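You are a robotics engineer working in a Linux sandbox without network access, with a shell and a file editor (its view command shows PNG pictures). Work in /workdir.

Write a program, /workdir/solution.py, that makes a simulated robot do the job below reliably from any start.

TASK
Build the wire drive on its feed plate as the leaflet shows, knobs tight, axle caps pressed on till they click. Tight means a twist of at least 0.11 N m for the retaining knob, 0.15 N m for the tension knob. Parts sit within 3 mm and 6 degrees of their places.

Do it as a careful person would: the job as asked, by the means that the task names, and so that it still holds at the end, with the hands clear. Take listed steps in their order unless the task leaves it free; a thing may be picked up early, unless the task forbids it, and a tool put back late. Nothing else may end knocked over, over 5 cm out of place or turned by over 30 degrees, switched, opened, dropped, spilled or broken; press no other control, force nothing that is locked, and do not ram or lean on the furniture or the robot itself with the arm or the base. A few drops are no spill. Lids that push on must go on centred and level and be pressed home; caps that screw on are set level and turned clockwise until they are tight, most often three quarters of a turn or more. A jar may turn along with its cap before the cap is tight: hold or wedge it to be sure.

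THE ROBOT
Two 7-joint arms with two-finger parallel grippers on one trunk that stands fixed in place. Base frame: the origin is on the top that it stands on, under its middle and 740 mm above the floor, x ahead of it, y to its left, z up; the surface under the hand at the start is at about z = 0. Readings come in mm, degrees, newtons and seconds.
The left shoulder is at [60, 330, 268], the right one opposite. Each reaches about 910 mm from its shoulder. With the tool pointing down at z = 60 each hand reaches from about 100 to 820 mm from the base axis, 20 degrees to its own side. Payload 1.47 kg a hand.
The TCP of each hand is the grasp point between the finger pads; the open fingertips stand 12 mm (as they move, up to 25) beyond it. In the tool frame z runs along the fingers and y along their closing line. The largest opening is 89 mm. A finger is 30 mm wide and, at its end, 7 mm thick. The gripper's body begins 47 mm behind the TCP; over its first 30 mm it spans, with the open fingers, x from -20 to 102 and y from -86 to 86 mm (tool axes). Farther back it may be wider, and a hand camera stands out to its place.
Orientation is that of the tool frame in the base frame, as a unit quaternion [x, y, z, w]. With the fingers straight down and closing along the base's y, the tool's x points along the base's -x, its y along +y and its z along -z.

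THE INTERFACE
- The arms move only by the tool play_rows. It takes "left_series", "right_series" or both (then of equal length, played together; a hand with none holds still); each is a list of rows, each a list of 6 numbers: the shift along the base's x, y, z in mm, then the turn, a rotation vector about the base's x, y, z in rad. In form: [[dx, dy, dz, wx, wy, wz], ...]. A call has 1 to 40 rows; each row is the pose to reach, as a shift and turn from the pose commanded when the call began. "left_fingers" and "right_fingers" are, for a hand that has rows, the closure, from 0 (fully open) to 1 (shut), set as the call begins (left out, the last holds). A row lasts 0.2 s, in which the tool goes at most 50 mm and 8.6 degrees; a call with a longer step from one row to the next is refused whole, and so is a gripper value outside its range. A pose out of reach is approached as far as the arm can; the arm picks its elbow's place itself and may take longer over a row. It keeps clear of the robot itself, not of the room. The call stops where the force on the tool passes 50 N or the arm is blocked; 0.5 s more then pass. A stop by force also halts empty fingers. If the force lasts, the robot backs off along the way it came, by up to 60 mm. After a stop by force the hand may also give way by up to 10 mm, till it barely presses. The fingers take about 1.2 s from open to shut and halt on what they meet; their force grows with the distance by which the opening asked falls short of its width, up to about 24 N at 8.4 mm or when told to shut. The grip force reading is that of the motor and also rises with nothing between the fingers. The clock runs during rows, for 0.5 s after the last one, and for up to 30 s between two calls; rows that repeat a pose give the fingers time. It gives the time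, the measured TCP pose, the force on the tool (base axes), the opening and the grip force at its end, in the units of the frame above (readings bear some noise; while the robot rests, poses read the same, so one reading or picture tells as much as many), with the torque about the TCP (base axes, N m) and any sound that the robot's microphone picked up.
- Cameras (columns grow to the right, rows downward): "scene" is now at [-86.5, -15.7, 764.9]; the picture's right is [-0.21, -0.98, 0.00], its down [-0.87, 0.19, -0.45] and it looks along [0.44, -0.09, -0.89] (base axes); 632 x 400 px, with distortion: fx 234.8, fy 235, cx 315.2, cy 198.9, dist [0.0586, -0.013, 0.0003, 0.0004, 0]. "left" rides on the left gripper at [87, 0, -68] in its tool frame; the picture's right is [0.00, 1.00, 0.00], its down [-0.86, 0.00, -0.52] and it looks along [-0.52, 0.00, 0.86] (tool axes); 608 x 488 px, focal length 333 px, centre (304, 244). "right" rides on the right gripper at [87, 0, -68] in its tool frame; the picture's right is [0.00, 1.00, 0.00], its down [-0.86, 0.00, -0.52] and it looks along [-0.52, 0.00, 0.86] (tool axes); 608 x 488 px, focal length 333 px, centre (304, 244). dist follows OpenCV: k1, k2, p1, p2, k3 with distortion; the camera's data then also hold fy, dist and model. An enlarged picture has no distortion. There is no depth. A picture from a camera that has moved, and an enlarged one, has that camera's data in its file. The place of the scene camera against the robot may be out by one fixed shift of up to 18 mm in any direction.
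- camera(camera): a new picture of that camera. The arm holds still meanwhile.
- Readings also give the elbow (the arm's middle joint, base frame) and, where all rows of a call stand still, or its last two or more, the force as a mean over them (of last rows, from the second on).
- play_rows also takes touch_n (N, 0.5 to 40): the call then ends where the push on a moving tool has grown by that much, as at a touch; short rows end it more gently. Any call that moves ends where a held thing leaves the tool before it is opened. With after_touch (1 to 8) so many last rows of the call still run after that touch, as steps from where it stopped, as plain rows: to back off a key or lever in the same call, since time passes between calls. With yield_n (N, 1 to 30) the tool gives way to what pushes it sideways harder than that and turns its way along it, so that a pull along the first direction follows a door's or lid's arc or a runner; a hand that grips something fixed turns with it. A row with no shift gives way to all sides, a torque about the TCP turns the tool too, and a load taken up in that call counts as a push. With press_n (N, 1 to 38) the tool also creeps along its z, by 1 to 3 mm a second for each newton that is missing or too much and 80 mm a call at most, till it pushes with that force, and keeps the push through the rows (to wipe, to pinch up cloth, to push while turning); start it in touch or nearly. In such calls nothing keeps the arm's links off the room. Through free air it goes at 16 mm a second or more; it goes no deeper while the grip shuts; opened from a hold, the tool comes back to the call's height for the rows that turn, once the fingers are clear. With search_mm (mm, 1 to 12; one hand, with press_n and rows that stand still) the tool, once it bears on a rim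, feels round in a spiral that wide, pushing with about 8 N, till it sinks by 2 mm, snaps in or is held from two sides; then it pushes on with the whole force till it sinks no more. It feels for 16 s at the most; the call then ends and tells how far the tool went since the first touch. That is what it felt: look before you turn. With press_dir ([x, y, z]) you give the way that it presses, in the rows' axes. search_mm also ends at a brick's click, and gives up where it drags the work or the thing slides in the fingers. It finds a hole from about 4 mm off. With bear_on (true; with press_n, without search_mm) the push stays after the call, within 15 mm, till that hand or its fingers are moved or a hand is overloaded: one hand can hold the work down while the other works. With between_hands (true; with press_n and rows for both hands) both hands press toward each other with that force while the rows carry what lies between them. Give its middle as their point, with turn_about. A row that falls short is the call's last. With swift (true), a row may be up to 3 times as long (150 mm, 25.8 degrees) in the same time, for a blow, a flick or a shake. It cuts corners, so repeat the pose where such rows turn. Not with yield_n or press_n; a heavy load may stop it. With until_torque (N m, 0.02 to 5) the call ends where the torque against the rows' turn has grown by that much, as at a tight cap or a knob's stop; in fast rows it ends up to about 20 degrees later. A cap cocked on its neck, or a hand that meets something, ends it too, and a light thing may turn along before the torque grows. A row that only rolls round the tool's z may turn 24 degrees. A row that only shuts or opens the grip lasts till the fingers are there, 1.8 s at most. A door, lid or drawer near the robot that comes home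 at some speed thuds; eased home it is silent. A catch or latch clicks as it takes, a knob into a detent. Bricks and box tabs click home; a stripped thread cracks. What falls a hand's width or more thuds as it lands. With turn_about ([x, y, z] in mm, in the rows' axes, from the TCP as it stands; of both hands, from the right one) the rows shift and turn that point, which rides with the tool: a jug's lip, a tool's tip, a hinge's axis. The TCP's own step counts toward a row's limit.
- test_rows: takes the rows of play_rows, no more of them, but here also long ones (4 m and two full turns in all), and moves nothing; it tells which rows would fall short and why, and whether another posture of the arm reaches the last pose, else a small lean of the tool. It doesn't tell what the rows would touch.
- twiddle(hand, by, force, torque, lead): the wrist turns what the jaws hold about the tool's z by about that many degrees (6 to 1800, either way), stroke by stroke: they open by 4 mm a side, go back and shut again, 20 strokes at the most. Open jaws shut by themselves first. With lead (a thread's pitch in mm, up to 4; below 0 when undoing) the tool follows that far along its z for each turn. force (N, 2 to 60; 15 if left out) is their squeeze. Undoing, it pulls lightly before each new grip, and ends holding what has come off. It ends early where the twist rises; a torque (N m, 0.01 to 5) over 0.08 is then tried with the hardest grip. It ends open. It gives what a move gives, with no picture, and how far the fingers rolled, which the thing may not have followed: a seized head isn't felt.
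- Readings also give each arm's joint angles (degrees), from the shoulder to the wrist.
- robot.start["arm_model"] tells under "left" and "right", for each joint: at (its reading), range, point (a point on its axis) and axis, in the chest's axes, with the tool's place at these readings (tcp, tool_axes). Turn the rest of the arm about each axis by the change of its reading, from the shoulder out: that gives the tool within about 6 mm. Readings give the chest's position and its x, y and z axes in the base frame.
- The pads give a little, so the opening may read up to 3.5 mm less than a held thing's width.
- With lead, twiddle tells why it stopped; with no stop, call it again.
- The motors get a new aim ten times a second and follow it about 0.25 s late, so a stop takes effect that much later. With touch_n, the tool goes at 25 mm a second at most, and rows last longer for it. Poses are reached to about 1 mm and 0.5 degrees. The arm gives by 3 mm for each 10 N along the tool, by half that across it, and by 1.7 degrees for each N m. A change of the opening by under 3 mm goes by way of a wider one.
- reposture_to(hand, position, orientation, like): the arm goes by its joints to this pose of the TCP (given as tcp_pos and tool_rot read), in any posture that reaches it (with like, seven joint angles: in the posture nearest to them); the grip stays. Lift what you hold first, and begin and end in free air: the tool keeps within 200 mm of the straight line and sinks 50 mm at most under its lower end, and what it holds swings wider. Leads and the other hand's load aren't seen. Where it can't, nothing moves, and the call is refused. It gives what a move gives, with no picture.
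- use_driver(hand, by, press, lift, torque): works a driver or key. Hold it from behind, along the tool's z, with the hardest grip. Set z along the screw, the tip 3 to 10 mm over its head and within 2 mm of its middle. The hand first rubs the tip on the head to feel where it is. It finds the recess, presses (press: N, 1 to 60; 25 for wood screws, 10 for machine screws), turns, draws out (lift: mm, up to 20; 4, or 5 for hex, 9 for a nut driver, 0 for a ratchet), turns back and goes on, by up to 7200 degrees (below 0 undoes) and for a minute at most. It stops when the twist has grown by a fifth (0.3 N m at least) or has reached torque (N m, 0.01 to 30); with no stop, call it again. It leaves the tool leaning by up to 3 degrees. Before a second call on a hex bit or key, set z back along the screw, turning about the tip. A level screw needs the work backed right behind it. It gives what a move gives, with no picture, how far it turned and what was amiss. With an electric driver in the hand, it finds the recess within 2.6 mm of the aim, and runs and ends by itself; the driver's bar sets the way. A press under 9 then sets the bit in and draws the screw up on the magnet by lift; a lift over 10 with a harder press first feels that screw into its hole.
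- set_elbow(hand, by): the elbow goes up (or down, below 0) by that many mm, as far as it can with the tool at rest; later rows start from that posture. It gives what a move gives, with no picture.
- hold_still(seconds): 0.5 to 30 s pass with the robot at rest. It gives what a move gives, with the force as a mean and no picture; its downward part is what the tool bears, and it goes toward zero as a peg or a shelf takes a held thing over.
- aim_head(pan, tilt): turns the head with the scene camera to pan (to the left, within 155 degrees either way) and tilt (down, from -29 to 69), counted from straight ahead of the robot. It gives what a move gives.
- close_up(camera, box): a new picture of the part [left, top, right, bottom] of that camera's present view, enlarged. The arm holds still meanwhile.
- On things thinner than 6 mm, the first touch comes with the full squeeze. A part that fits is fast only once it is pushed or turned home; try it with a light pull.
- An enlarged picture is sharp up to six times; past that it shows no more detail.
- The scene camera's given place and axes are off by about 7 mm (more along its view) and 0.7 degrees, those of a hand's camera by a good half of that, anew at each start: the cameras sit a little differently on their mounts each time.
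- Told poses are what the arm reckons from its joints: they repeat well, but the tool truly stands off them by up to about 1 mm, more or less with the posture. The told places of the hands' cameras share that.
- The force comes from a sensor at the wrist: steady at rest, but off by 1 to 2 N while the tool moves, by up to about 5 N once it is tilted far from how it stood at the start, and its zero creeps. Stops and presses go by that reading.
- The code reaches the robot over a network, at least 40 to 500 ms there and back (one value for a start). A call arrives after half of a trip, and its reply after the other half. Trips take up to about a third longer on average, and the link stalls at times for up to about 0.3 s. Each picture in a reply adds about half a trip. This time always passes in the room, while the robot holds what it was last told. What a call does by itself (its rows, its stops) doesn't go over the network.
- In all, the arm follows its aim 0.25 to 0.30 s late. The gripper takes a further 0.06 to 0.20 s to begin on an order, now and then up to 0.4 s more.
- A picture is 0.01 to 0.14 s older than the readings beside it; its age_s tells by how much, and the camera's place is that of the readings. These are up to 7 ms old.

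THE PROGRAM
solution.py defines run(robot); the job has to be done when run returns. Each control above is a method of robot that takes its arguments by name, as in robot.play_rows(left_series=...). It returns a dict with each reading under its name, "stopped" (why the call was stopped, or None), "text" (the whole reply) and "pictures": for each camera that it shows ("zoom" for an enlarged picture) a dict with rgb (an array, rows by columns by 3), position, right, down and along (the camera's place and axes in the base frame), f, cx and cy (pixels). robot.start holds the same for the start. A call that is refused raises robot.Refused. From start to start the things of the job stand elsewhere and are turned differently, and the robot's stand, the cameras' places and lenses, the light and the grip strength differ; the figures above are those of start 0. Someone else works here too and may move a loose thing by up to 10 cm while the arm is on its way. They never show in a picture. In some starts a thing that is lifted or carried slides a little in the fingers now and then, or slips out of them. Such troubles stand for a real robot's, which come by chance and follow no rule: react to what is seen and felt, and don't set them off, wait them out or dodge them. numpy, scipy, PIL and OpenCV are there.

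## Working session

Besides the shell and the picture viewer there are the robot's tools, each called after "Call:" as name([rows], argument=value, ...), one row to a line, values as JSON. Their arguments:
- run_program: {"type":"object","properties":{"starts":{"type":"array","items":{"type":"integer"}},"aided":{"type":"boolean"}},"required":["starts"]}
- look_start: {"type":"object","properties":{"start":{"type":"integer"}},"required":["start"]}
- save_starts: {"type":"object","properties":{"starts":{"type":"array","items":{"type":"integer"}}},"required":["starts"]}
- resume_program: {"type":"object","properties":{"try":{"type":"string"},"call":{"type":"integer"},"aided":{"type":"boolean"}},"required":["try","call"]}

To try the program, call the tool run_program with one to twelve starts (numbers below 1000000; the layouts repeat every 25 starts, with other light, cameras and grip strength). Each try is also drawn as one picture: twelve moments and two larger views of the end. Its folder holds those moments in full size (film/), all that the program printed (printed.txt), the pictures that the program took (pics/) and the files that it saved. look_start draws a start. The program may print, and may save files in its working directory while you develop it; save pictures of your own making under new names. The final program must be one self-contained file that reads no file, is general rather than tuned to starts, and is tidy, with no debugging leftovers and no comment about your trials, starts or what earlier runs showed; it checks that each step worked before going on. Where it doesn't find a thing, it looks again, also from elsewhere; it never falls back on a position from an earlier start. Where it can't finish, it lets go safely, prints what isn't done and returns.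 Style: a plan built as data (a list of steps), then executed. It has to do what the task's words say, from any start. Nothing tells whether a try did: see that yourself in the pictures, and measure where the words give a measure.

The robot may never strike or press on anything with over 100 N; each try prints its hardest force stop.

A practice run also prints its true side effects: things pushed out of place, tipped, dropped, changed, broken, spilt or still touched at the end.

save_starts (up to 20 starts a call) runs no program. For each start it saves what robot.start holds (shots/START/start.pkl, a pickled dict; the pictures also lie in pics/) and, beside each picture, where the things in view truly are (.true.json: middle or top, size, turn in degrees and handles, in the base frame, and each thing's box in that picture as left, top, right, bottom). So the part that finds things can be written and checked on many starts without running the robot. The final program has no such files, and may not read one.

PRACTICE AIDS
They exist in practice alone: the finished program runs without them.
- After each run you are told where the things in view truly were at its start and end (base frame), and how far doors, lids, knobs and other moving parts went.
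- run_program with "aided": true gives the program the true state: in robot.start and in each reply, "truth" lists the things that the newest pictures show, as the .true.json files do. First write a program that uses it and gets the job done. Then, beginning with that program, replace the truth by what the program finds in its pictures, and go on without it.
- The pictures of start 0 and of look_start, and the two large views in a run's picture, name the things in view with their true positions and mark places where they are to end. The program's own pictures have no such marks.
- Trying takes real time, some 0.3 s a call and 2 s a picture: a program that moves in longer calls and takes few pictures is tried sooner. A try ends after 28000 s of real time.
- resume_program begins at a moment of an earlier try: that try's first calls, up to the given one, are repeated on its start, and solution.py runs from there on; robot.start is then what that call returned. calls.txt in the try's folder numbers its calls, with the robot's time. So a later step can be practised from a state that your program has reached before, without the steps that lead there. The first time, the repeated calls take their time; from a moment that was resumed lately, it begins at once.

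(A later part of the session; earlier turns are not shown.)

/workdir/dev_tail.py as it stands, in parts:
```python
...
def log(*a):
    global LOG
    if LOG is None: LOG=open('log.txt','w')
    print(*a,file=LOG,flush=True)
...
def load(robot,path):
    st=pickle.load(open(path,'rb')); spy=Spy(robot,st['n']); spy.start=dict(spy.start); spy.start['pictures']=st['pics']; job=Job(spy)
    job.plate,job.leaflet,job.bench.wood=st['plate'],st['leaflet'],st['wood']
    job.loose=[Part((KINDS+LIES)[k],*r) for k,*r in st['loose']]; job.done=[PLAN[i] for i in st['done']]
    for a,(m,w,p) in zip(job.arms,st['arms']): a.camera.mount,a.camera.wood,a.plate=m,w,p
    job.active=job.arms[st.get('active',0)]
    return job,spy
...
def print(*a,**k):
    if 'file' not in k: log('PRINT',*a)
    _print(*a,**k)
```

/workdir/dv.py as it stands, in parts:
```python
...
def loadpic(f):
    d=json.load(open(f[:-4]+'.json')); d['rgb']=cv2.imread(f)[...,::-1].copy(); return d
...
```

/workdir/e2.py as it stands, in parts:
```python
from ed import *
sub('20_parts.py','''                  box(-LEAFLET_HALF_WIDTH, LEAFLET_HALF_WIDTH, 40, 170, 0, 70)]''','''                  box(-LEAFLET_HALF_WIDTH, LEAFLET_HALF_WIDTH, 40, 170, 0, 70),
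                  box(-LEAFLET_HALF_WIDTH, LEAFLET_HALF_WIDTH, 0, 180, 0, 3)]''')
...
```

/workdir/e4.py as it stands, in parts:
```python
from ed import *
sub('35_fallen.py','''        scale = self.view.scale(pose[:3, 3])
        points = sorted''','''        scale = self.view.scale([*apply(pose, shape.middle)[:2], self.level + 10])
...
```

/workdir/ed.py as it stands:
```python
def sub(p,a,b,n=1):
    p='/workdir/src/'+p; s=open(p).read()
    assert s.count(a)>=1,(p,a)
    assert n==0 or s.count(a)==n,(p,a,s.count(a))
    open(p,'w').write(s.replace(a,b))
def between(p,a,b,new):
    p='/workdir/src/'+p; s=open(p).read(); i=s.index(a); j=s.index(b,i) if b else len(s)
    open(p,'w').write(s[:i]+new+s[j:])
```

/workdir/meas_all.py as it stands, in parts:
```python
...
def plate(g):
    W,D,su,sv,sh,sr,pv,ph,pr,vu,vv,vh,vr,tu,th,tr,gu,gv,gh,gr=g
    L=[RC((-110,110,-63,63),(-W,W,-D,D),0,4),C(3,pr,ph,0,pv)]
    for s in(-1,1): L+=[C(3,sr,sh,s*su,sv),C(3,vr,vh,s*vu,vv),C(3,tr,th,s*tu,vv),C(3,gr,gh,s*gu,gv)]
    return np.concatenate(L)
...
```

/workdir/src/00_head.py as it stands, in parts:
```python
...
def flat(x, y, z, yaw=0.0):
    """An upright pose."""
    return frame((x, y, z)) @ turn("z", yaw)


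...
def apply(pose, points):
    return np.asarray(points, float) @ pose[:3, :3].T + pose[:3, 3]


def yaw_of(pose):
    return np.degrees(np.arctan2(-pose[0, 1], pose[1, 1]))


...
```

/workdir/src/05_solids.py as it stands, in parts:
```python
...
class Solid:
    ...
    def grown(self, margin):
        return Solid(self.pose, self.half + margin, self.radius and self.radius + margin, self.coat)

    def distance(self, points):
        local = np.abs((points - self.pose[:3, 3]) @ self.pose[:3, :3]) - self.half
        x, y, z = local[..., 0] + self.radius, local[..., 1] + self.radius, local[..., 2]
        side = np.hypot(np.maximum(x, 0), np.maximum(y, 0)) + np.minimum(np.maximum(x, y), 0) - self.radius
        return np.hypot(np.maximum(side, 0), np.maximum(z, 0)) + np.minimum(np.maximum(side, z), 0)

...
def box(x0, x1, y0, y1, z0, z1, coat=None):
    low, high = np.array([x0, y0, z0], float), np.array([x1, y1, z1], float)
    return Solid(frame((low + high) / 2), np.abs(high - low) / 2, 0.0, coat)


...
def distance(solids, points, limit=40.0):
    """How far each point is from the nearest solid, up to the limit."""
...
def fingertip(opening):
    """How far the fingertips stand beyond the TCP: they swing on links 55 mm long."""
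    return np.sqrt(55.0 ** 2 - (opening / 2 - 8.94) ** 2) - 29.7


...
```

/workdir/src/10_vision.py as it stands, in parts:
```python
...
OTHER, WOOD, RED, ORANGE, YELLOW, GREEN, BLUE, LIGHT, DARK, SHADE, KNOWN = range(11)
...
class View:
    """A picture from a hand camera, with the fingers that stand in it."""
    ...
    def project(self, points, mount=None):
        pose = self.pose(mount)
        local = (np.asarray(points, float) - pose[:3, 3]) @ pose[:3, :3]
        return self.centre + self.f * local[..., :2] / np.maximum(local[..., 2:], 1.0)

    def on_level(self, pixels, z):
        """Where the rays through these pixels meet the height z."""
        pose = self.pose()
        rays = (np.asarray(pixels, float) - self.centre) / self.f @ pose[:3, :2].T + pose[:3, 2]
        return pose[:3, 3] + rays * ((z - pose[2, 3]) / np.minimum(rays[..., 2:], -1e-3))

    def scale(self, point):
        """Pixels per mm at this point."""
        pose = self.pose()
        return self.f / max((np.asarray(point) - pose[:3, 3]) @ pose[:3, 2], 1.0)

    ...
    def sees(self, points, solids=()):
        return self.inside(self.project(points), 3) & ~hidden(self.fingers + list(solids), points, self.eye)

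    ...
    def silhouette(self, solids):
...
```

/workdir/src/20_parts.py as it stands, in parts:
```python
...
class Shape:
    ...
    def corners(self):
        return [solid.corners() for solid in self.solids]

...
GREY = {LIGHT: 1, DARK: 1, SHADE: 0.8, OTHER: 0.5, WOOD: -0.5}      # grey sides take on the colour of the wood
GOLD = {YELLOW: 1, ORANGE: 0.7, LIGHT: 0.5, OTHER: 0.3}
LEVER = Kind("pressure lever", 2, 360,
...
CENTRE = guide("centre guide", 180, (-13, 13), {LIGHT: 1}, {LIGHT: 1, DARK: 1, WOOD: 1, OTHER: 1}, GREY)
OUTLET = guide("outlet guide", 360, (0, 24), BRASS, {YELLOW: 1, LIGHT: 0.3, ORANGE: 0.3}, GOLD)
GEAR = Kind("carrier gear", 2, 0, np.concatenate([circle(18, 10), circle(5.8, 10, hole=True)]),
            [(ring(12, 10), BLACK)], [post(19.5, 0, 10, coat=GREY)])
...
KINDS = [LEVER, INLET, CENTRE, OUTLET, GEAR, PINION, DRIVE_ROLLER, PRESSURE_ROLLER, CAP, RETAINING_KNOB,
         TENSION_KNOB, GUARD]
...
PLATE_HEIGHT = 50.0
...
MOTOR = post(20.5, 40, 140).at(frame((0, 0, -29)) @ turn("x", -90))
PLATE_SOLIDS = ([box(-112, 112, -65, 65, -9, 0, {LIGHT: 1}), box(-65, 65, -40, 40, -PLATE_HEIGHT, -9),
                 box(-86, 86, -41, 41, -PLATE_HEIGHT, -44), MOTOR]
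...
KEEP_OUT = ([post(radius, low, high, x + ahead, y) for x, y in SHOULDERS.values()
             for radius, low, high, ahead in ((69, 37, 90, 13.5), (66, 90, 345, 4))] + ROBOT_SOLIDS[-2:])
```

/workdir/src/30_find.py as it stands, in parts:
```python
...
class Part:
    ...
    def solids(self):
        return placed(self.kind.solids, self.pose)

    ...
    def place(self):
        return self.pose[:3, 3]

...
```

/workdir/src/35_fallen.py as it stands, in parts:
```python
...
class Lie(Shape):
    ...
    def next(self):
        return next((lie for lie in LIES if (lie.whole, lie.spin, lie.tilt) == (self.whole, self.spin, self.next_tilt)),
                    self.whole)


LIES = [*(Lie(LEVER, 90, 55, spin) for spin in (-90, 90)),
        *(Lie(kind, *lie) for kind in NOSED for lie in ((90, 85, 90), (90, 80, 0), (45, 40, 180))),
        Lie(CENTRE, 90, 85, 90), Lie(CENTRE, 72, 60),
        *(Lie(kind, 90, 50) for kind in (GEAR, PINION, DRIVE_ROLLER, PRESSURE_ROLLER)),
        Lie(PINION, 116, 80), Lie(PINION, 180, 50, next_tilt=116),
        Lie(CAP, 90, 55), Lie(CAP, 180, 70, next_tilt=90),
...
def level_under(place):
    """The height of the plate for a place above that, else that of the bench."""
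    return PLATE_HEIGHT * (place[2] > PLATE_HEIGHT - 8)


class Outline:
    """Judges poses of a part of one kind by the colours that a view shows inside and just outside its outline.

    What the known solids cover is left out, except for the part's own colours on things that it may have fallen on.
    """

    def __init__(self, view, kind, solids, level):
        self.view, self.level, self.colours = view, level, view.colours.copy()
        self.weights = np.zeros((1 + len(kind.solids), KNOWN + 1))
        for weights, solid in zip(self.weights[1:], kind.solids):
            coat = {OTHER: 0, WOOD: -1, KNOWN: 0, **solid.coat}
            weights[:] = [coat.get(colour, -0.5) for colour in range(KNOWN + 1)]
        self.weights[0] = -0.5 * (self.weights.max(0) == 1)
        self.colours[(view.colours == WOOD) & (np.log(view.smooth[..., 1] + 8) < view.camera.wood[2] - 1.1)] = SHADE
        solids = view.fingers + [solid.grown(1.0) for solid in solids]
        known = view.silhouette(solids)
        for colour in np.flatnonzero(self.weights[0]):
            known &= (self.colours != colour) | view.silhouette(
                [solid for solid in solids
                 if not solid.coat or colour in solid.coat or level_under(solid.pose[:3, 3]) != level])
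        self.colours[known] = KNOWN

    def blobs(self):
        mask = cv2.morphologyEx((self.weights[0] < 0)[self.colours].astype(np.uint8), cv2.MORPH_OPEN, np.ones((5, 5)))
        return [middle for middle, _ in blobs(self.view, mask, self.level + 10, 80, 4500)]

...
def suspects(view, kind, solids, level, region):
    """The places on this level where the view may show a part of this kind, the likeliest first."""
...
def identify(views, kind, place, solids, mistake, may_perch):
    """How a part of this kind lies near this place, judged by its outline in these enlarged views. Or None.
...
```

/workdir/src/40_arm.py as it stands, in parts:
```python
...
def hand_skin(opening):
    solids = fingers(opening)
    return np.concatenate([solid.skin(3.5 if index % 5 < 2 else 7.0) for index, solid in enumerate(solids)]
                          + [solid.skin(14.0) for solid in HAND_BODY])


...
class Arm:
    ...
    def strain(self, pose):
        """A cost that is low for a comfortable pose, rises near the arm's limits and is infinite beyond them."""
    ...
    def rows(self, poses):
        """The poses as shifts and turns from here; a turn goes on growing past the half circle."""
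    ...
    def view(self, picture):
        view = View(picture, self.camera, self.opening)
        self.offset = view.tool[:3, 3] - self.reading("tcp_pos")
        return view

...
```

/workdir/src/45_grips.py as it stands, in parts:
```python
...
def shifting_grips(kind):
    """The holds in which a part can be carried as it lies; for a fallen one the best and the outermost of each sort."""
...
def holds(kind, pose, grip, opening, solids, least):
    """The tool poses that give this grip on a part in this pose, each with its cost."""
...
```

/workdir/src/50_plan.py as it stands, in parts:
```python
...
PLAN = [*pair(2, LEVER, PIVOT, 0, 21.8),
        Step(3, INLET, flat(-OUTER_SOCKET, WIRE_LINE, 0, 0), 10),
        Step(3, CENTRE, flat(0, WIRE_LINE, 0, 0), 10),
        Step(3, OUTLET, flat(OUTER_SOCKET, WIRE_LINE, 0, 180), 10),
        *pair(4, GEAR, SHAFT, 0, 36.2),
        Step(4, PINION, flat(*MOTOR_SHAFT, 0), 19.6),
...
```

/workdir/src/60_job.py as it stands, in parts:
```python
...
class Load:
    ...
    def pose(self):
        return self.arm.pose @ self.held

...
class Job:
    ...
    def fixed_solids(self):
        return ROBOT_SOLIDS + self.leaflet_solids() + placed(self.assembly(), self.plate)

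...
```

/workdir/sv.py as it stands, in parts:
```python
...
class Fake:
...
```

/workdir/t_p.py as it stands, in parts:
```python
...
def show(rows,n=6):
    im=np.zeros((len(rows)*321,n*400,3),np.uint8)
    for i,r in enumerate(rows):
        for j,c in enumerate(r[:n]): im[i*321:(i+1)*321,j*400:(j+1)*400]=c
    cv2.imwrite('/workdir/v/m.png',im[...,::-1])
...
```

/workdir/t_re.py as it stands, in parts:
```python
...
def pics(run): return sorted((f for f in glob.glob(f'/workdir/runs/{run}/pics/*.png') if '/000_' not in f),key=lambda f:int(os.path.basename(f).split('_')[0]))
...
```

```bash
cd /workdir && cat > e6.py <<'EOF'
from ed import *
between('35_fallen.py','''        solids = view.fingers + [solid.grown(1.0) for solid in solids]''','''    def blobs(self):''','''        beside, others = [], []
        for solid in solids:
            (beside if solid.coat and level_under(solid.pose[:3, 3]) == level else others).append(solid.grown(1.0))
        known = view.silhouette(beside)
        hidden = view.silhouette(others) & ~(known & bool(level)) | view.silhouette(view.fingers)
        for colour in np.flatnonzero(self.weights[0]):
            known &= (self.colours != colour) | view.silhouette([solid for solid in beside if colour in solid.coat])
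        self.colours[known | hidden] = KNOWN

''')
sub('35_fallen.py','hidden = view.silhouette(others)','covered = view.silhouette(others)')
sub('35_fallen.py','known | hidden]','known | covered]')
EOF
python3 e6.py; cat sv.py | head -30; cat > t_u.py <<'EOF'
from t_p import *
import sys
def job_at(run,n):
    st=pickle.load(open(f'runs/{run}/state{n:02d}.pkl','rb')); job=Job(Fake(st))
    job.plate,job.leaflet,job.bench.wood=st['plate'],st['leaflet'],st['wood']; job.done=[PLAN[i] for i in st['done']]
    for a,(m,w,p) in zip(job.arms,st['arms']): a.camera.mount,a.camera.wood,a.plate=m,w,p
    job.loose=[Part((KINDS+LIES)[k],*r) for k,*r in st['loose']]
    return job
PAL=np.array([(255,0,255),(150,100,50),(255,0,0),(255,140,0),(255,255,0),(0,200,0),(0,0,255),(255,255,255),(60,60,60),(90,50,90),(0,160,160)],np.uint8)
def crop(v,im,place,r=150):
    c=v.project(place); s=v.scale(place)*r
    M=np.array([[200/s,0,200-c[0]*200/s],[0,200/s,160-c[1]*200/s]]); return cv2.warpAffine(im,M,(400,321))
def callpics(run):
    import re
    L=open(f'runs/{run}/log.txt').read().split('\n'); ns=[(int(m[1]),m[3]=='right') for l in L if (m:=re.match(r'#(\d+) (camera|close_up) (\w+)',l))]
    return dict((n,(f,s)) for (n,s),f in zip(ns,pics(run)[-len(ns):]))
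if __name__=='__main__':
    run='047_start5'; job=job_at(run,5); P=callpics(run); rows=[[],[]]
    job.loose=[p for p in job.loose if not(p.kind is GEAR and p.place[1]>0)]
    for n in (262,264,266,272):
        f,s=P[n]; v=View(loadpic(f),job.arms[s].camera)
        print(suspects(v,GEAR,job.solids(),50.,job.in_region))
        o=Outline(v,GEAR,job.solids(),50.)
        rows[0].append(crop(v,v.rgb,job.plate[:3,3])); rows[1].append(crop(v,PAL[o.colours],job.plate[:3,3]))
    show(rows,4)
EOF
python3 t_u.py
```

```text
from dv import *
from t_hard import truth
from colstat import tpose
DIRS={s:d for d in sorted(glob.glob('/workdir/runs/03[145]_start*')) for s in [int(d.split('start')[1])]}
class Fake:
    class Refused(Exception): pass
    def __init__(s,st): s.start={'pictures':st['pics']}
def job_of(s,state='state00.pkl',d=None):
    st=pickle.load(open((d or DIRS[s])+'/'+state,'rb')); job=Job(Fake(st))
    job.plate,job.leaflet,job.bench.wood=st['plate'],st['leaflet'],st['wood']
    job.loose=[Part(KINDS[k],*r) for k,*r in st['loose']]; job.done=[PLAN[i] for i in st['done']]
    for a,(m,w,p) in zip(job.arms,st['arms']): a.camera.mount,a.camera.wood,a.plate=m,w,p
    return job
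def views_of(s,job,n=8):
    fs=[f for f in sorted(glob.glob(DIRS[s]+'/pics/*.png')) if '/000_' not in f and 'zoom' not in f][:n]
    return [View(loadpic(f),job.arms['right' in f].camera) for f in fs]
def crops(views,place,half=45,size=200,z=15):
    out=[]
    for v in views:
        p=v.project([*place[:2],z])
        if v.inside(p,5) and v.sees(np.array([[*place[:2],z+10.]]))[0]:
            r=half*v.scale([*place[:2],z])
            M=np.array([[size/2/r,0,size/2-p[0]*size/2/r],[0,size/2/r,size/2-p[1]*size/2/r]])
            out.append(cv2.warpAffine(v.rgb,M,(size,size),flags=cv2.INTER_CUBIC))
    return out
def sheet(rows,n=8,size=200,path='/workdir/v/m.png'):
    im=np.zeros((len(rows)*size,n*size,3),np.uint8)
    for i,r in enumerate(rows):
        for j,c in enumerate(r[:n]): im[i*size:(i+1)*size,j*size:(j+1)*size]=c
    cv2.imwrite(path,im[...,::-1])
   SUSPECTS carrier gear [(0.9, [318.0, 23.0, 60.0])]
[array([317.58,  22.64,  60.  ])]
   SUSPECTS carrier gear [(0.88, [321.0, 26.0, 60.0])]
[array([320.56,  25.51,  60.  ])]
   SUSPECTS carrier gear [(0.93, [321.0, 24.0, 60.0])]
[array([320.76,  24.14,  60.  ])]
   SUSPECTS carrier gear [(0.8, [320.0, 29.0, 60.0])]
[array([319.95,  28.9 ,  60.  ])]
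```

View /workdir/v/m.png

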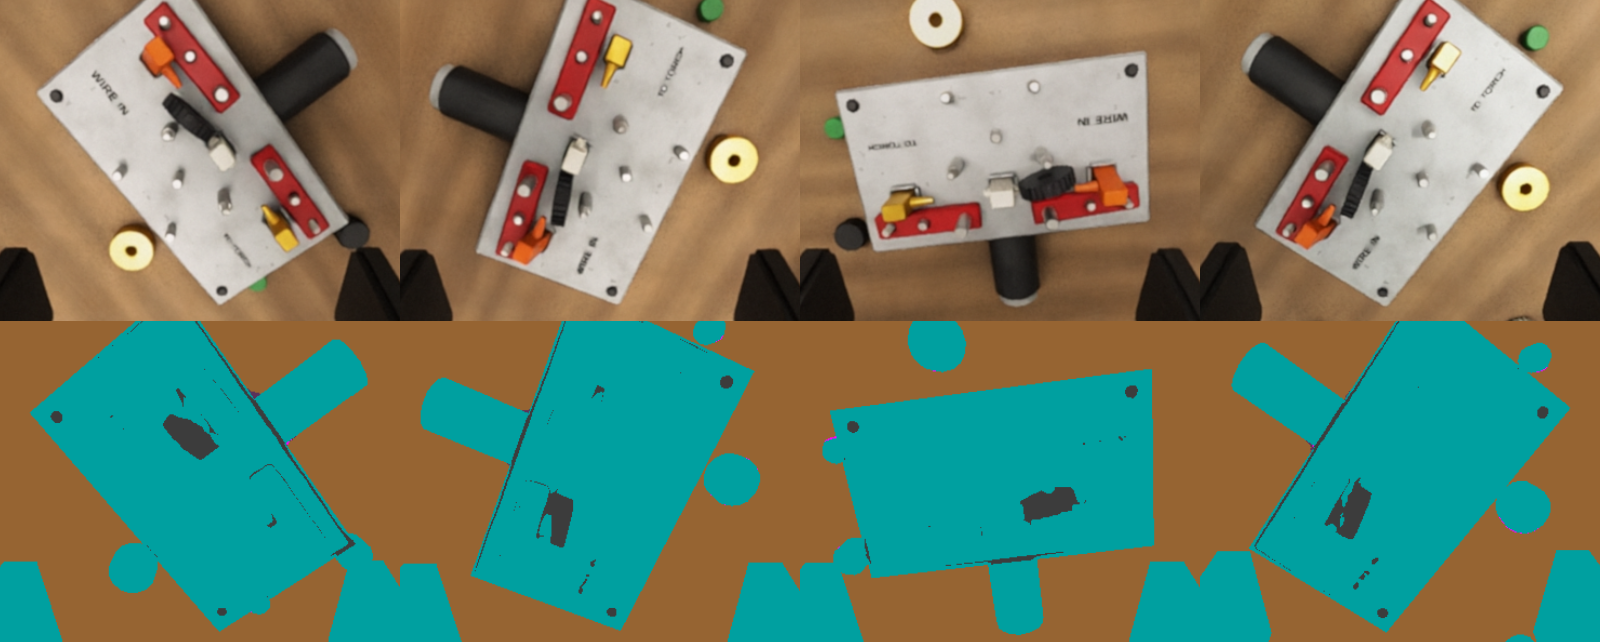

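```bash
cd /workdir && cat > t_v.py <<'EOF'
from t_u import *
run='047_start3'; job=job_at(run,3); P=callpics(run); rows=[[],[]]
job.loose=[p for p in job.loose if not(p.kind is CENTRE)]
k=0
for n,(f,s) in P.items():
    if n<160 or 'zoom' in f: continue
    v=View(loadpic(f),job.arms[s].camera)
    if v.sees(apply(job.plate,[(-100,-50,1),(100,-50,1),(0,0,1),(-45,-30,40)])).all() and v.scale(job.plate[:3,3])>0.9 and k<4:
        k+=1; print(n,v.scale(job.plate[:3,3]))
        g=np.log(v.smooth+8); g8=v.rgb
        med=cv2.medianBlur(v.rgb,int(v.scale(job.plate[:3,3])*25)*2+1).astype(np.float32)
        d=np.log(v.smooth+8)-np.log(med+8)
        rows[0].append(crop(v,v.rgb,job.plate[:3,3],120)); rows[1].append(crop(v,np.clip(128+600*d,0,255).astype(np.uint8),job.plate[:3,3],120))
show(rows,4)
EOF
python3 t_v.py
```

```text
179 1.2440237763599398
217 1.003128941967492
284 0.9620062784185829
319 0.964253184585274
```

View /workdir/v/m.png

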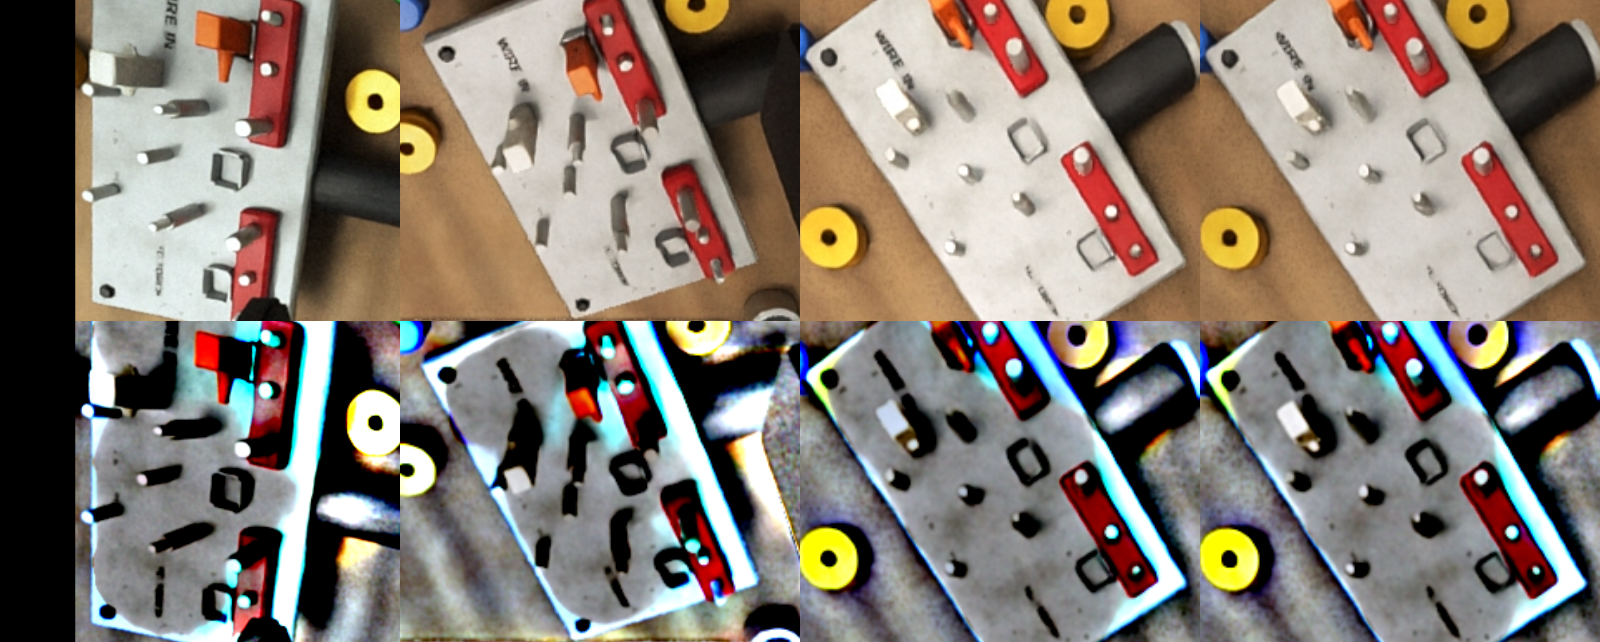

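```bash
cd /workdir && cat > e7.py <<'EOF'
from ed import *
sub('35_fallen.py','''        self.colours[known | covered] = KNOWN
''','''        self.colours[known | covered] = KNOWN
        if level:
            things = view.fingers + [solid for solid in beside if solid.coat is not GROUND]
            self.colours[plain_grey(view, view.silhouette(beside) & ~view.silhouette(things))] = WOOD
''')
sub('35_fallen.py','''class Outline:
''','''def plain_grey(view, area):
    """The pixels in this area of the plate that are grey and as bright as is usual round them."""
    area = area & np.isin(view.colours, (LIGHT, DARK))
    if not area.any():
        return area
    grey, scale = view.smooth.mean(2), view.scale(view.on_level(view.centre, PLATE_HEIGHT))
    filled = np.where(area, grey, np.median(grey[area])).astype(np.uint8)
    usual = cv2.medianBlur(filled, 2 * min(int(35 * scale), 100) + 1)
    return area & (np.abs(grey - usual) < 0.07 * usual)


class Outline:
''')
sub('35_fallen.py','''    What the known solids cover is left out, except for the part's own colours on things that it may have fallen on.
''','''    What the known solids cover is left out, except for the part's own colours on things that it may have fallen on.
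    The bare top of the plate counts as wood.
''')
sub('20_parts.py','''box(-112, 112, -65, 65, -9, 0, {LIGHT: 1})''','''box(-112, 112, -65, 65, -9, 0, GROUND)''')
sub('20_parts.py','''GOLD = {''','''GROUND = {WOOD: 1}
GOLD = {''')
EOF
python3 e7.py; grep -n "def grown" -A4 src/05_solids.py; grep -n "def at" -A3 src/05_solids.py; cat > t_v.py <<'EOF'
from t_u import *
run='047_start3'; job=job_at(run,3); P=callpics(run); rows=[[],[]]
job.loose=[p for p in job.loose if not(p.kind is CENTRE)]
k=0; vs=[]
for n,(f,s) in P.items():
    if n<160 or 'zoom' in f: continue
    v=View(loadpic(f),job.arms[s].camera)
    if v.sees(apply(job.plate,[(0,0,1),(-45,-30,40)])).all() and v.scale(job.plate[:3,3])>0.9 and k<8:
        k+=1; print(n,v.scale(job.plate[:3,3])); suspects(v,CENTRE,job.solids(),50.,job.in_region); vs.append(v)
        o=Outline(v,CENTRE,job.solids(),50.)
        rows[0].append(crop(v,v.rgb,job.plate[:3,3],120)); rows[1].append(crop(v,PAL[o.colours],job.plate[:3,3],120))
p=identify(vs[:4],CENTRE,np.array([271,235,60.]),job.solids(),None,True); print(p and (p.middle,p.kind.tilt))
show(rows,4)
EOF
python3 t_v.py
```

```text
14:    def grown(self, margin):
15-        return Solid(self.pose, self.half + margin, self.radius and self.radius + margin, self.coat)
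16-
17-    def distance(self, points):
18-        local = np.abs((points - self.pose[:3, 3]) @ self.pose[:3, :3]) - self.half
11:    def at(self, pose):
12-        return Solid(pose @ self.pose, self.half, self.radius, self.coat)
13-
14-    def grown(self, margin):
161 1.3895902115054506
   SUSPECTS centre guide [(0.79, [351.0, 160.0, 60.0]), (0.79, [273.0, 244.0, 60.0]), (0.51, [254.0, 287.0, 60.0]), (0.53, [362.0, 269.0, 60.0]), (0.55, [339.0, 292.0, 60.0])]
163 1.041157972019189
   SUSPECTS centre guide [(0.79, [361.0, 179.0, 60.0]), (0.73, [365.0, 278.0, 60.0]), (0.85, [287.0, 144.0, 60.0]), (0.39, [304.0, 198.0, 60.0]), (0.78, [281.0, 168.0, 60.0]), (0.79, [271.0, 242.0, 60.0]), (0.43, [307.0, 292.0, 60.0]), (0.48, [259.0, 198.0, 60.0]), (0.39, [262.0, 290.0, 60.0])]
179 1.2440237763599398
   SUSPECTS centre guide [(0.62, [258.0, 292.0, 60.0]), (0.83, [276.0, 244.0, 60.0]), (0.71, [355.0, 262.0, 60.0]), (0.78, [352.0, 193.0, 60.0]), (0.31, [325.0, 247.0, 60.0]), (0.83, [313.0, 231.0, 60.0]), (0.61, [256.0, 205.0, 60.0]), (0.4, [305.0, 203.0, 60.0]), (0.64, [275.0, 110.0, 60.0]), (0.64, [287.0, 113.0, 60.0])]
217 1.003128941967492
   SUSPECTS centre guide [(0.47, [268.0, 289.0, 60.0]), (0.84, [284.0, 279.0, 60.0]), (0.47, [253.0, 294.0, 60.0]), (0.87, [360.0, 172.0, 60.0]), (0.82, [273.0, 237.0, 60.0]), (0.52, [312.0, 233.0, 60.0]), (0.43, [252.0, 101.0, 60.0])]
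284 0.9620062784185829
   SUSPECTS centre guide [(0.75, [281.0, 270.0, 60.0]), (0.33, [250.0, 285.0, 60.0]), (0.75, [276.0, 239.0, 60.0]), (0.73, [359.0, 160.0, 60.0]), (0.59, [355.0, 98.0, 60.0]), (0.62, [359.0, 85.0, 60.0]), (0.6, [338.0, 83.0, 60.0]), (0.26, [245.0, 118.0, 60.0]), (0.52, [250.0, 90.0, 60.0])]
319 0.964253184585274
   SUSPECTS centre guide [(0.76, [281.0, 269.0, 60.0]), (0.42, [325.0, 240.0, 60.0]), (0.52, [356.0, 213.0, 60.0]), (0.31, [249.0, 284.0, 60.0]), (0.77, [276.0, 239.0, 60.0]), (0.65, [309.0, 221.0, 60.0]), (0.78, [359.0, 160.0, 60.0]), (0.65, [339.0, 83.0, 60.0]), (0.32, [245.0, 116.0, 60.0]), (0.54, [250.0, 90.0, 60.0])]
328 1.0397203880308559
   SUSPECTS centre guide [(0.8, [365.0, 169.0, 60.0]), (0.88, [290.0, 140.0, 60.0]), (0.68, [311.0, 175.0, 60.0]), (0.56, [359.0, 282.0, 60.0]), (0.79, [278.0, 169.0, 60.0]), (0.76, [267.0, 254.0, 60.0]), (0.5, [258.0, 197.0, 60.0])]
421 0.9615865604056317
   SUSPECTS centre guide [(0.34, [353.0, 222.0, 60.0]), (0.78, [281.0, 269.0, 60.0]), (0.4, [249.0, 284.0, 60.0]), (0.79, [276.0, 239.0, 60.0]), (0.82, [359.0, 159.0, 60.0]), (0.55, [358.0, 94.0, 60.0]), (0.69, [338.0, 83.0, 60.0]), (0.4, [244.0, 116.0, 60.0]), (0.59, [249.0, 90.0, 60.0])]
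   IDENTIFY centre guide 4 [(0, 0, 91, 2376, 0.73), (0, 0, 91, 2376, 0.73), (0, 0, 91, 2376, 0.73), (0, 0, 82, 2351, 0.73), (90, 90, 30, 2327, 0.65)]
   FREE gain 1.197 share 0.72 [ 3.  3. -4.] 35.0 [274.  237.5  45.6]
   SHARP 0.007 share 0.72
None
```

View /workdir/v/m.png

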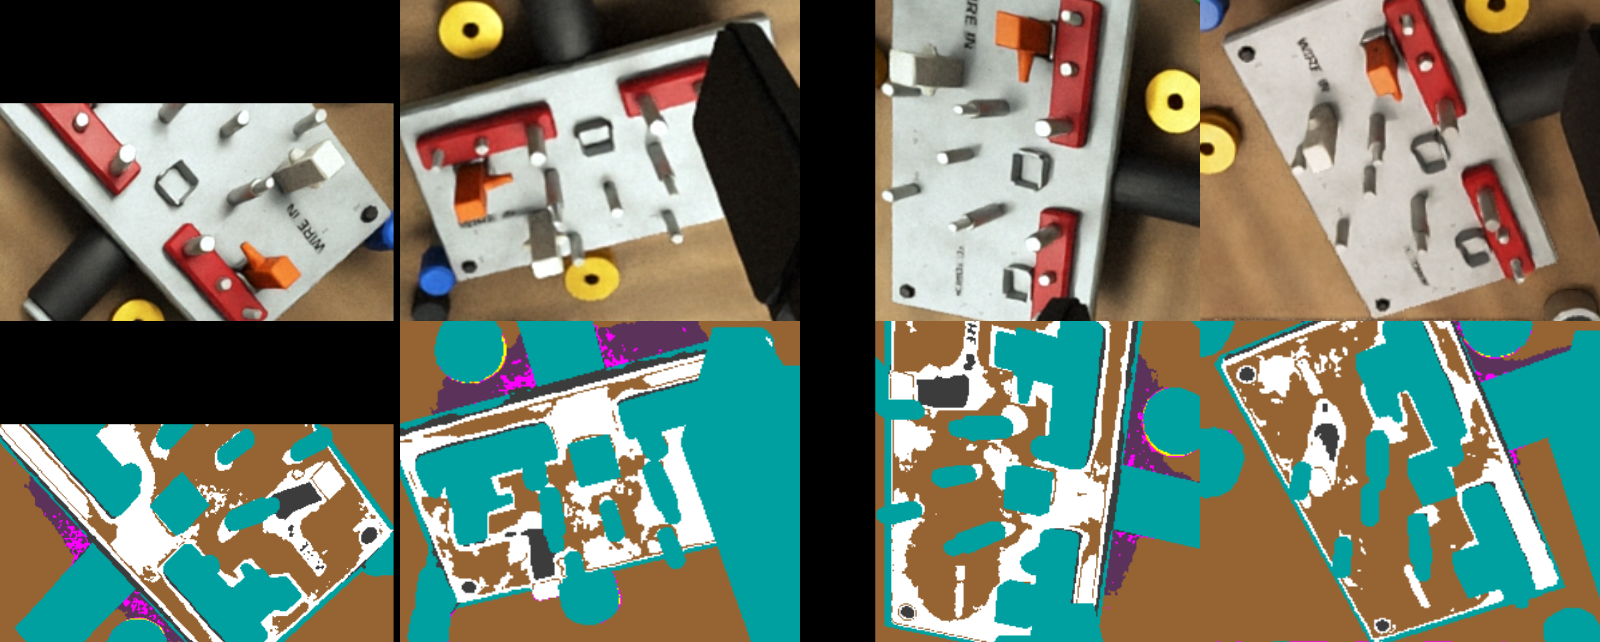

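```bash
cd /workdir && cp src_bak8/35_fallen.py src_bak8/20_parts.py src/ && python3 e6.py && python3 t_v.py; cat > t_w.py <<'EOF'
from t_u import *
run='047_start4'; job=job_at(run,4); job.loose=[p for p in job.loose if p.kind is not OUTLET]
lie=next(l for l in LIES if l.whole is OUTLET and l.tilt==90 and l.spin==90)
p=Part(lie,flat(267.17,-273.42,0,-6.75)); print([apply(np.linalg.inv(job.plate),s.corners())[:,:2].round() .ptp(0) if 0 else (apply(np.linalg.inv(job.plate),s.corners()).min(0).round(),apply(np.linalg.inv(job.plate),s.corners()).max(0).round()) for s in p.solids])
for g in shifting_grips(lie):
    o=holds(lie,p.pose,g,g.opening,job.solids()+KEEP_OUT,1.5)
    print(g.lean,g.width,round(yaw_of(g.tool)),apply(g.tool,(0,0,fingertip(g.width))).round(),round(g.cost,1),[(round(c,1),[round(a.strain(t),1) for a in job.arms]) for c,t in o]) if o or g.lean==45 else 0
EOF
python3 t_w.py; sed -n 60,104p src/05_solids.py
```

```text
161 1.3895902115054506
   SUSPECTS centre guide [(0.68, [273.0, 237.0, 60.0])]
163 1.041157972019189
   SUSPECTS centre guide [(0.85, [269.0, 237.0, 60.0]), (0.87, [239.0, 241.0, 60.0])]
179 1.2440237763599398
   SUSPECTS centre guide [(0.32, [255.0, 288.0, 60.0]), (0.78, [273.0, 235.0, 60.0])]
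217 1.003128941967492
   SUSPECTS centre guide [(0.59, [278.0, 241.0, 60.0])]
284 0.9620062784185829
   SUSPECTS centre guide []
319 0.964253184585274
   SUSPECTS centre guide []
328 1.0397203880308559
   SUSPECTS centre guide [(0.78, [268.0, 238.0, 60.0]), (0.78, [239.0, 241.0, 60.0])]
421 0.9615865604056317
   SUSPECTS centre guide []
   IDENTIFY centre guide 4 [(0, 0, 74, 1363, 0.68), (0, 0, 78, 1353, 0.68), (0, 0, 81, 1351, 0.67), (0, 0, 96, 1350, 0.67), (90, 90, 34, 1314, 0.64)]
   FREE gain 1.037 share 0.65 [-2. -1.  0.] 12.0 [271.8 235.5  48.7]
   SHARP 0.020 share 0.65
None
[(array([103.,  -2., -50.]), array([123.,  36., -38.])), (array([ 89.,  14., -47.]), array([114.,  22., -41.]))]
45 16 0 [ 8.  0. 13.] 6.8 []
45 16 0 [-30.   0.  13.] 7.9 []
45 16 0 [ 2.  0. 13.] 5.9 []
45 36 90 [-0. -6. 13.] 6.3 []
45 36 90 [ -0. -22.  13.] 8.5 []
45 36 90 [ 0.  0. 13.] 7.4 []
45 16 180 [-2. -0. 13.] 5.9 []
45 16 180 [30. -0. 13.] 7.9 []
45 16 180 [-8. -0. 13.] 6.8 []
45 36 -90 [ 0. 22. 13.] 8.5 []
45 36 -90 [ 0.  0. 13.] 7.4 []
45 36 -90 [ 0.  6. 13.] 6.3 []
        if (middle + extent > low).all() and (middle - extent < high).all():
            out = np.minimum(out, solid.distance(points))
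    return out


def hidden(solids, points, eye):
    """Which points have a solid between them and the eye."""
    start, towards = np.asarray(points, float), eye - np.asarray(points, float)
    blocked = np.zeros(len(start), bool)
    first = 2.0 / np.linalg.norm(towards, axis=1)
    for solid in solids:
        origin, ray = (start - solid.pose[:3, 3]) @ solid.pose[:3, :3], towards @ solid.pose[:3, :3] + 1e-9
        bounds = np.sort([(-solid.half - origin) / ray, (solid.half - origin) / ray], axis=0)
        enter, leave = np.maximum(bounds[0].max(1), first), np.minimum(bounds[1].min(1), 0.95)
        if solid.radius:
            nearest = np.clip(-(origin * ray)[:, :2].sum(1) / (ray[:, :2] ** 2).sum(1), enter, leave)
            enter[np.linalg.norm((origin + nearest[:, None] * ray)[:, :2], axis=1) > solid.radius] = np.inf
        blocked |= enter < leave
    return blocked


# ---------------------------------------------------------------- the gripper, in its tool frame

FULL_OPENING = 88.8


def fingertip(opening):
    """How far the fingertips stand beyond the TCP: they swing on links 55 mm long."""
    return np.sqrt(55.0 ** 2 - (opening / 2 - 8.94) ** 2) - 29.7


def fingers(opening, margin=0.0):
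    tip, sections = fingertip(opening), []
    for side in (-1, 1):
        for low, high, thick, wide in ((0, 11, 7, 16), (11, 42, 14, 16), (42, 52, 22, 16),
                                       (52, 62, 37, 9), (62, 90, 58, 9)):
            outer = min(opening / 2 + thick, 86) + margin
            sections.append(box(-wide - margin, wide + margin, side * (opening / 2 - margin), side * outer,
                                tip - high, tip - low + margin))
    return sections


HAND_BODY = [box(-28, 28, -60, 60, -150, -47), box(20, 103, -26, 26, -110, -47), post(50, -260, -150)]
```

```bash
cd /workdir && cat >> t_w.py <<'EOF'
print([(q.kind.name,q.place.round(),round(distance(p.solids,q.place[None],100.)[0])) for q in job.loose if np.linalg.norm(q.place-p.place)<190])
named=[('fixed%d'%i,s) for i,s in enumerate(job.fixed_solids()+KEEP_OUT)]+[(q.kind.name,s) for q in job.loose for s in q.solids]
for g in shifting_grips(lie):
    if abs(g.lean)>=26:
        t=p.pose@g.tool; pts=apply(t,hand_skin(g.opening))
        print(g.lean,g.width,round(yaw_of(t)),apply(g.tool,(0,0,fingertip(g.width))).round(),sorted((round(float(s.distance(pts).min()),1),n) for n,s in named)[:3])
EOF
python3 t_w.py | tail -n +14 | cut -c1-400
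```

```text
[('pressure roller', array([ 164., -390.,    0.]), 100), ('drive roller', array([ 442., -346.,    0.]), 100), ('tension knob', array([ 329., -266.,    0.]), 43), ('retaining knob', array([ 309., -361.,    0.]), 81), ('carrier gear', array([  90., -213.,   -0.]), 100)]
-26 16 -7 [-14.   0.   9.] [(-16.5, 'fixed38'), (-10.3, 'fixed37'), (-4.4, 'fixed9')]
-26 16 -7 [30.  0.  9.] [(-4.5, 'fixed29'), (-4.4, 'fixed9'), (-3.6, 'fixed26')]
-26 16 -7 [-8.  0.  9.] [(-12.7, 'fixed38'), (-7.5, 'fixed37'), (-4.4, 'fixed9')]
26 16 -7 [-30.   0.   9.] [(-4.5, 'fixed26'), (-4.4, 'fixed9'), (0.9, 'fixed29')]
26 16 -7 [8. 0. 9.] [(-4.5, 'fixed29'), (-4.4, 'fixed9'), (-0.6, 'fixed18')]
26 16 -7 [14.  0.  9.] [(-4.4, 'fixed9'), (-3.8, 'fixed29'), (-1.9, 'fixed18')]
45 16 -7 [ 8.  0. 13.] [(-4.3, 'fixed9'), (-4.2, 'fixed29'), (-3.7, 'tension knob')]
45 16 -7 [-30.   0.  13.] [(-4.9, 'fixed29'), (-4.3, 'fixed9'), (-3.5, 'fixed26')]
45 16 -7 [ 2.  0. 13.] [(-4.4, 'fixed29'), (-4.3, 'fixed9'), (-2.2, 'fixed18')]
-26 36 83 [0. 4. 9.] [(-4.2, 'fixed9'), (11.9, 'fixed29'), (12.4, 'fixed11')]
-26 36 83 [-0. -4.  9.] [(-0.5, 'fixed9'), (14.2, 'tension knob'), (17.7, 'fixed11')]
-26 36 83 [ 0. 20.  9.] [(-4.5, 'fixed9'), (-1.4, 'fixed29'), (5.4, 'fixed11')]
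26 36 83 [ -0. -20.   9.] [(-4.0, 'fixed9'), (-0.2, 'fixed18'), (0.5, 'fixed29')]
26 36 83 [-0. -4.  9.] [(-4.9, 'fixed29'), (-4.5, 'fixed9'), (-1.1, 'fixed16')]
26 36 83 [0. 4. 9.] [(-4.9, 'fixed29'), (-4.5, 'fixed9'), (-1.1, 'fixed18')]
45 36 83 [-0. -6. 13.] [(-4.5, 'fixed9'), (-4.4, 'fixed29'), (-0.6, 'fixed16')]
45 36 83 [ -0. -22.  13.] [(-4.4, 'fixed29'), (-4.1, 'fixed9'), (-4.0, 'fixed26')]
45 36 83 [ 0.  0. 13.] [(-4.5, 'fixed9'), (-4.4, 'fixed29'), (-1.6, 'fixed10')]
-26 16 173 [ 8. -0.  9.] [(-4.5, 'fixed29'), (-4.4, 'fixed9'), (-0.6, 'fixed18')]
-26 16 173 [14. -0.  9.] [(-4.4, 'fixed9'), (-3.8, 'fixed29'), (-1.9, 'fixed18')]
-26 16 173 [-30.   0.   9.] [(-4.5, 'fixed26'), (-4.4, 'fixed9'), (-2.1, 'fixed18')]
26 16 173 [-8.  0.  9.] [(-12.7, 'fixed38'), (-4.4, 'fixed9'), (1.1, 'fixed26')]
26 16 173 [30. -0.  9.] [(-4.5, 'fixed29'), (-4.4, 'fixed9'), (-3.6, 'fixed26')]
26 16 173 [-14.   0.   9.] [(-16.5, 'fixed38'), (-4.4, 'fixed9'), (2.3, 'fixed3')]
45 16 173 [-2. -0. 13.] [(-35.9, 'fixed38'), (-19.1, 'fixed3'), (-4.3, 'fixed9')]
45 16 173 [30. -0. 13.] [(-31.1, 'fixed38'), (-12.9, 'fixed3'), (-4.3, 'fixed9')]
45 16 173 [-8. -0. 13.] [(-35.5, 'fixed38'), (-19.4, 'fixed3'), (-4.3, 'fixed9')]
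-26 36 -97 [ -0. -20.   9.] [(-12.8, 'fixed10'), (-5.6, 'fixed12'), (-4.4, 'fixed9')]
-26 36 -97 [0. 4. 9.] [(-12.8, 'fixed10'), (-7.6, 'fixed12'), (-4.9, 'fixed29')]
-26 36 -97 [-0. -4.  9.] [(-12.8, 'fixed10'), (-12.8, 'fixed12'), (-4.9, 'fixed29')]
26 36 -97 [ 0. 20.  9.] [(-4.5, 'fixed9'), (-1.4, 'fixed29'), (5.4, 'fixed11')]
26 36 -97 [-0. -4.  9.] [(-0.5, 'fixed9'), (14.2, 'tension knob'), (17.7, 'fixed11')]
26 36 -97 [0. 4. 9.] [(-4.2, 'fixed9'), (11.9, 'fixed29'), (12.4, 'fixed11')]
45 36 -97 [ 0. 22. 13.] [(-4.5, 'fixed9'), (5.3, 'fixed29'), (7.5, 'fixed11')]
45 36 -97 [ 0.  0. 13.] [(1.7, 'fixed9'), (15.1, 'tension knob'), (20.5, 'fixed29')]
45 36 -97 [ 0.  6. 13.] [(-1.7, 'fixed9'), (13.1, 'tension knob'), (16.3, 'fixed29')]
```

```bash
cd /workdir && sed -n 505,540p runs/047_start3/log.txt | cut -c1-170 | grep -v measure; cat > t_x.py <<'EOF'
from t_u import *
import re
run='047_start3'; job=job_at(run,3); P=callpics(run); rows=[[],[]]
L=open(f'runs/{run}/log.txt').read().split('\n')[:533]
ns=[int(m[1]) for l in L if (m:=re.match(r'#(\d+) close_up',l))][-3:]
print(apply(np.linalg.inv(job.leaflet),(612.4,-5.8,0)))
for n in ns:
    f,s=P[n]; v=View(loadpic(f),job.arms[s].camera); o=Outline(v,CENTRE,job.solids(),0.)
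    rows[0].append(cv2.resize(v.rgb,(400,321))); rows[1].append(cv2.resize(PAL[o.colours],(400,321)))
show(rows,3)
EOF
python3 t_x.py
```

```text
#285 t678 r838  right 17 [ 265.4   -8.1 -159.9] {'right_fingers': 0.0} -> [548.7, 18.1, 150.7] F [-0.3, 0.1, 0.2] Mz 0.01 J -104 -42 126 89 36 68 -136 w 88.8  
#286 close_up right
#287 test_rows every row is in reach
#288 t685 r846  right 33 [ 51.9 -88.8  -0.5] {'right_fingers': 0.0} -> [600.5, -70.8, 150.2] F [0.0, 0.2, 0.1] Mz 0.02 J -104 -64 97 86 64 86 82 w 88.8  
#289 close_up right
#290 t690 r854  right 24 [-387.5 -785.    94. ] {} -> [386.5, -779.5, 225.7] F [0.1, 0.3, 0.0] Mz 0.02 J -175 -55 90 92 55 89 33 w 88.8  
   TEXT right hand out of reach, approached as far as the arm can: row 20 (row 20: joint 1 at its end (1 is at the shoulder); short by 31.0 mm and 1.0 degrees)
#291 t691 r855  right 27 [-809.   320.   104.6] {} -> [385.3, -780.1, 225.8] F [-0.1, 0.3, 0.4] Mz 0.02 J -176 -55 90 92 55 89 33 w 88.8  
   TEXT right hand out of reach, approached as far as the arm can: row 1 (row 1: joint 1 at its end (1 is at the shoulder); short by 41.0 mm and 2.0 degrees)
#292 t692 r856  right 27 [-807.8  320.6  104.5] {} -> [383.8, -782.1, 226.7] F [0.1, 0.4, 0.2] Mz 0.02 J -176 -55 90 92 55 89 33 w 88.8  
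   TEXT right hand out of reach, approached as far as the arm can: row 1 (row 1: joint 1 at its end (1 is at the shoulder); short by 41.0 mm and 2.0 degrees)
#293 test_rows every row is in reach
#294 t699 r862  right 32 [216.2 831.  -76.4] {'right_fingers': 0.0} -> [599.9, 49.5, 150.6] F [-0.2, 0.2, 0.2] Mz 0.02 J -116 -54 127 66 41 78 -74 w 88.8  
#295 close_up right
   IDENTIFY centre guide 3 [(72, 0.0, -86, 424, 0.46), (72, 0.0, -86, 424, 0.46), (72, 0.0, -86, 424, 0.46), (72, 0.0, 92, 398, 0.42), (90, 90, 94, 358, 0.31)]
   FREE gain 1.138 share 0.50 [-0.2  1.5 -0.5] 90.0 [612.4  -5.8  -0.2]
   SHARP 0.135 share 0.50
STAND centre guide perched 90 0 [612.41  -5.83   0.  ] yaw 92.92 tilt [-0.  0.]
#296 t710 r878  right 26 [-328.  -879.5   91.8] {} -> [368.5, -782.2, 232.6] F [0.2, 0.2, 0.1] Mz 0.01 J -176 -52 90 94 52 87 -63 w 88.8  
   TEXT right hand out of reach, approached as far as the arm can: row 24 (row 24: joint 1 at its end (1 is at the shoulder); short by 27.0 mm and 4.0 degrees)
PRINT step 3: centre guide: the right hand fell short
#297 t711 r879  right 1 [0. 0. 0.] {'right_fingers': 0.0} -> [368.6, -782.4, 231.8] F [-0.1, 0.2, 0.3] Mz 0.01 J -176 -52 91 94 52 87 -63 w 88.8  
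[193.1   -1.58   0.  ]
```

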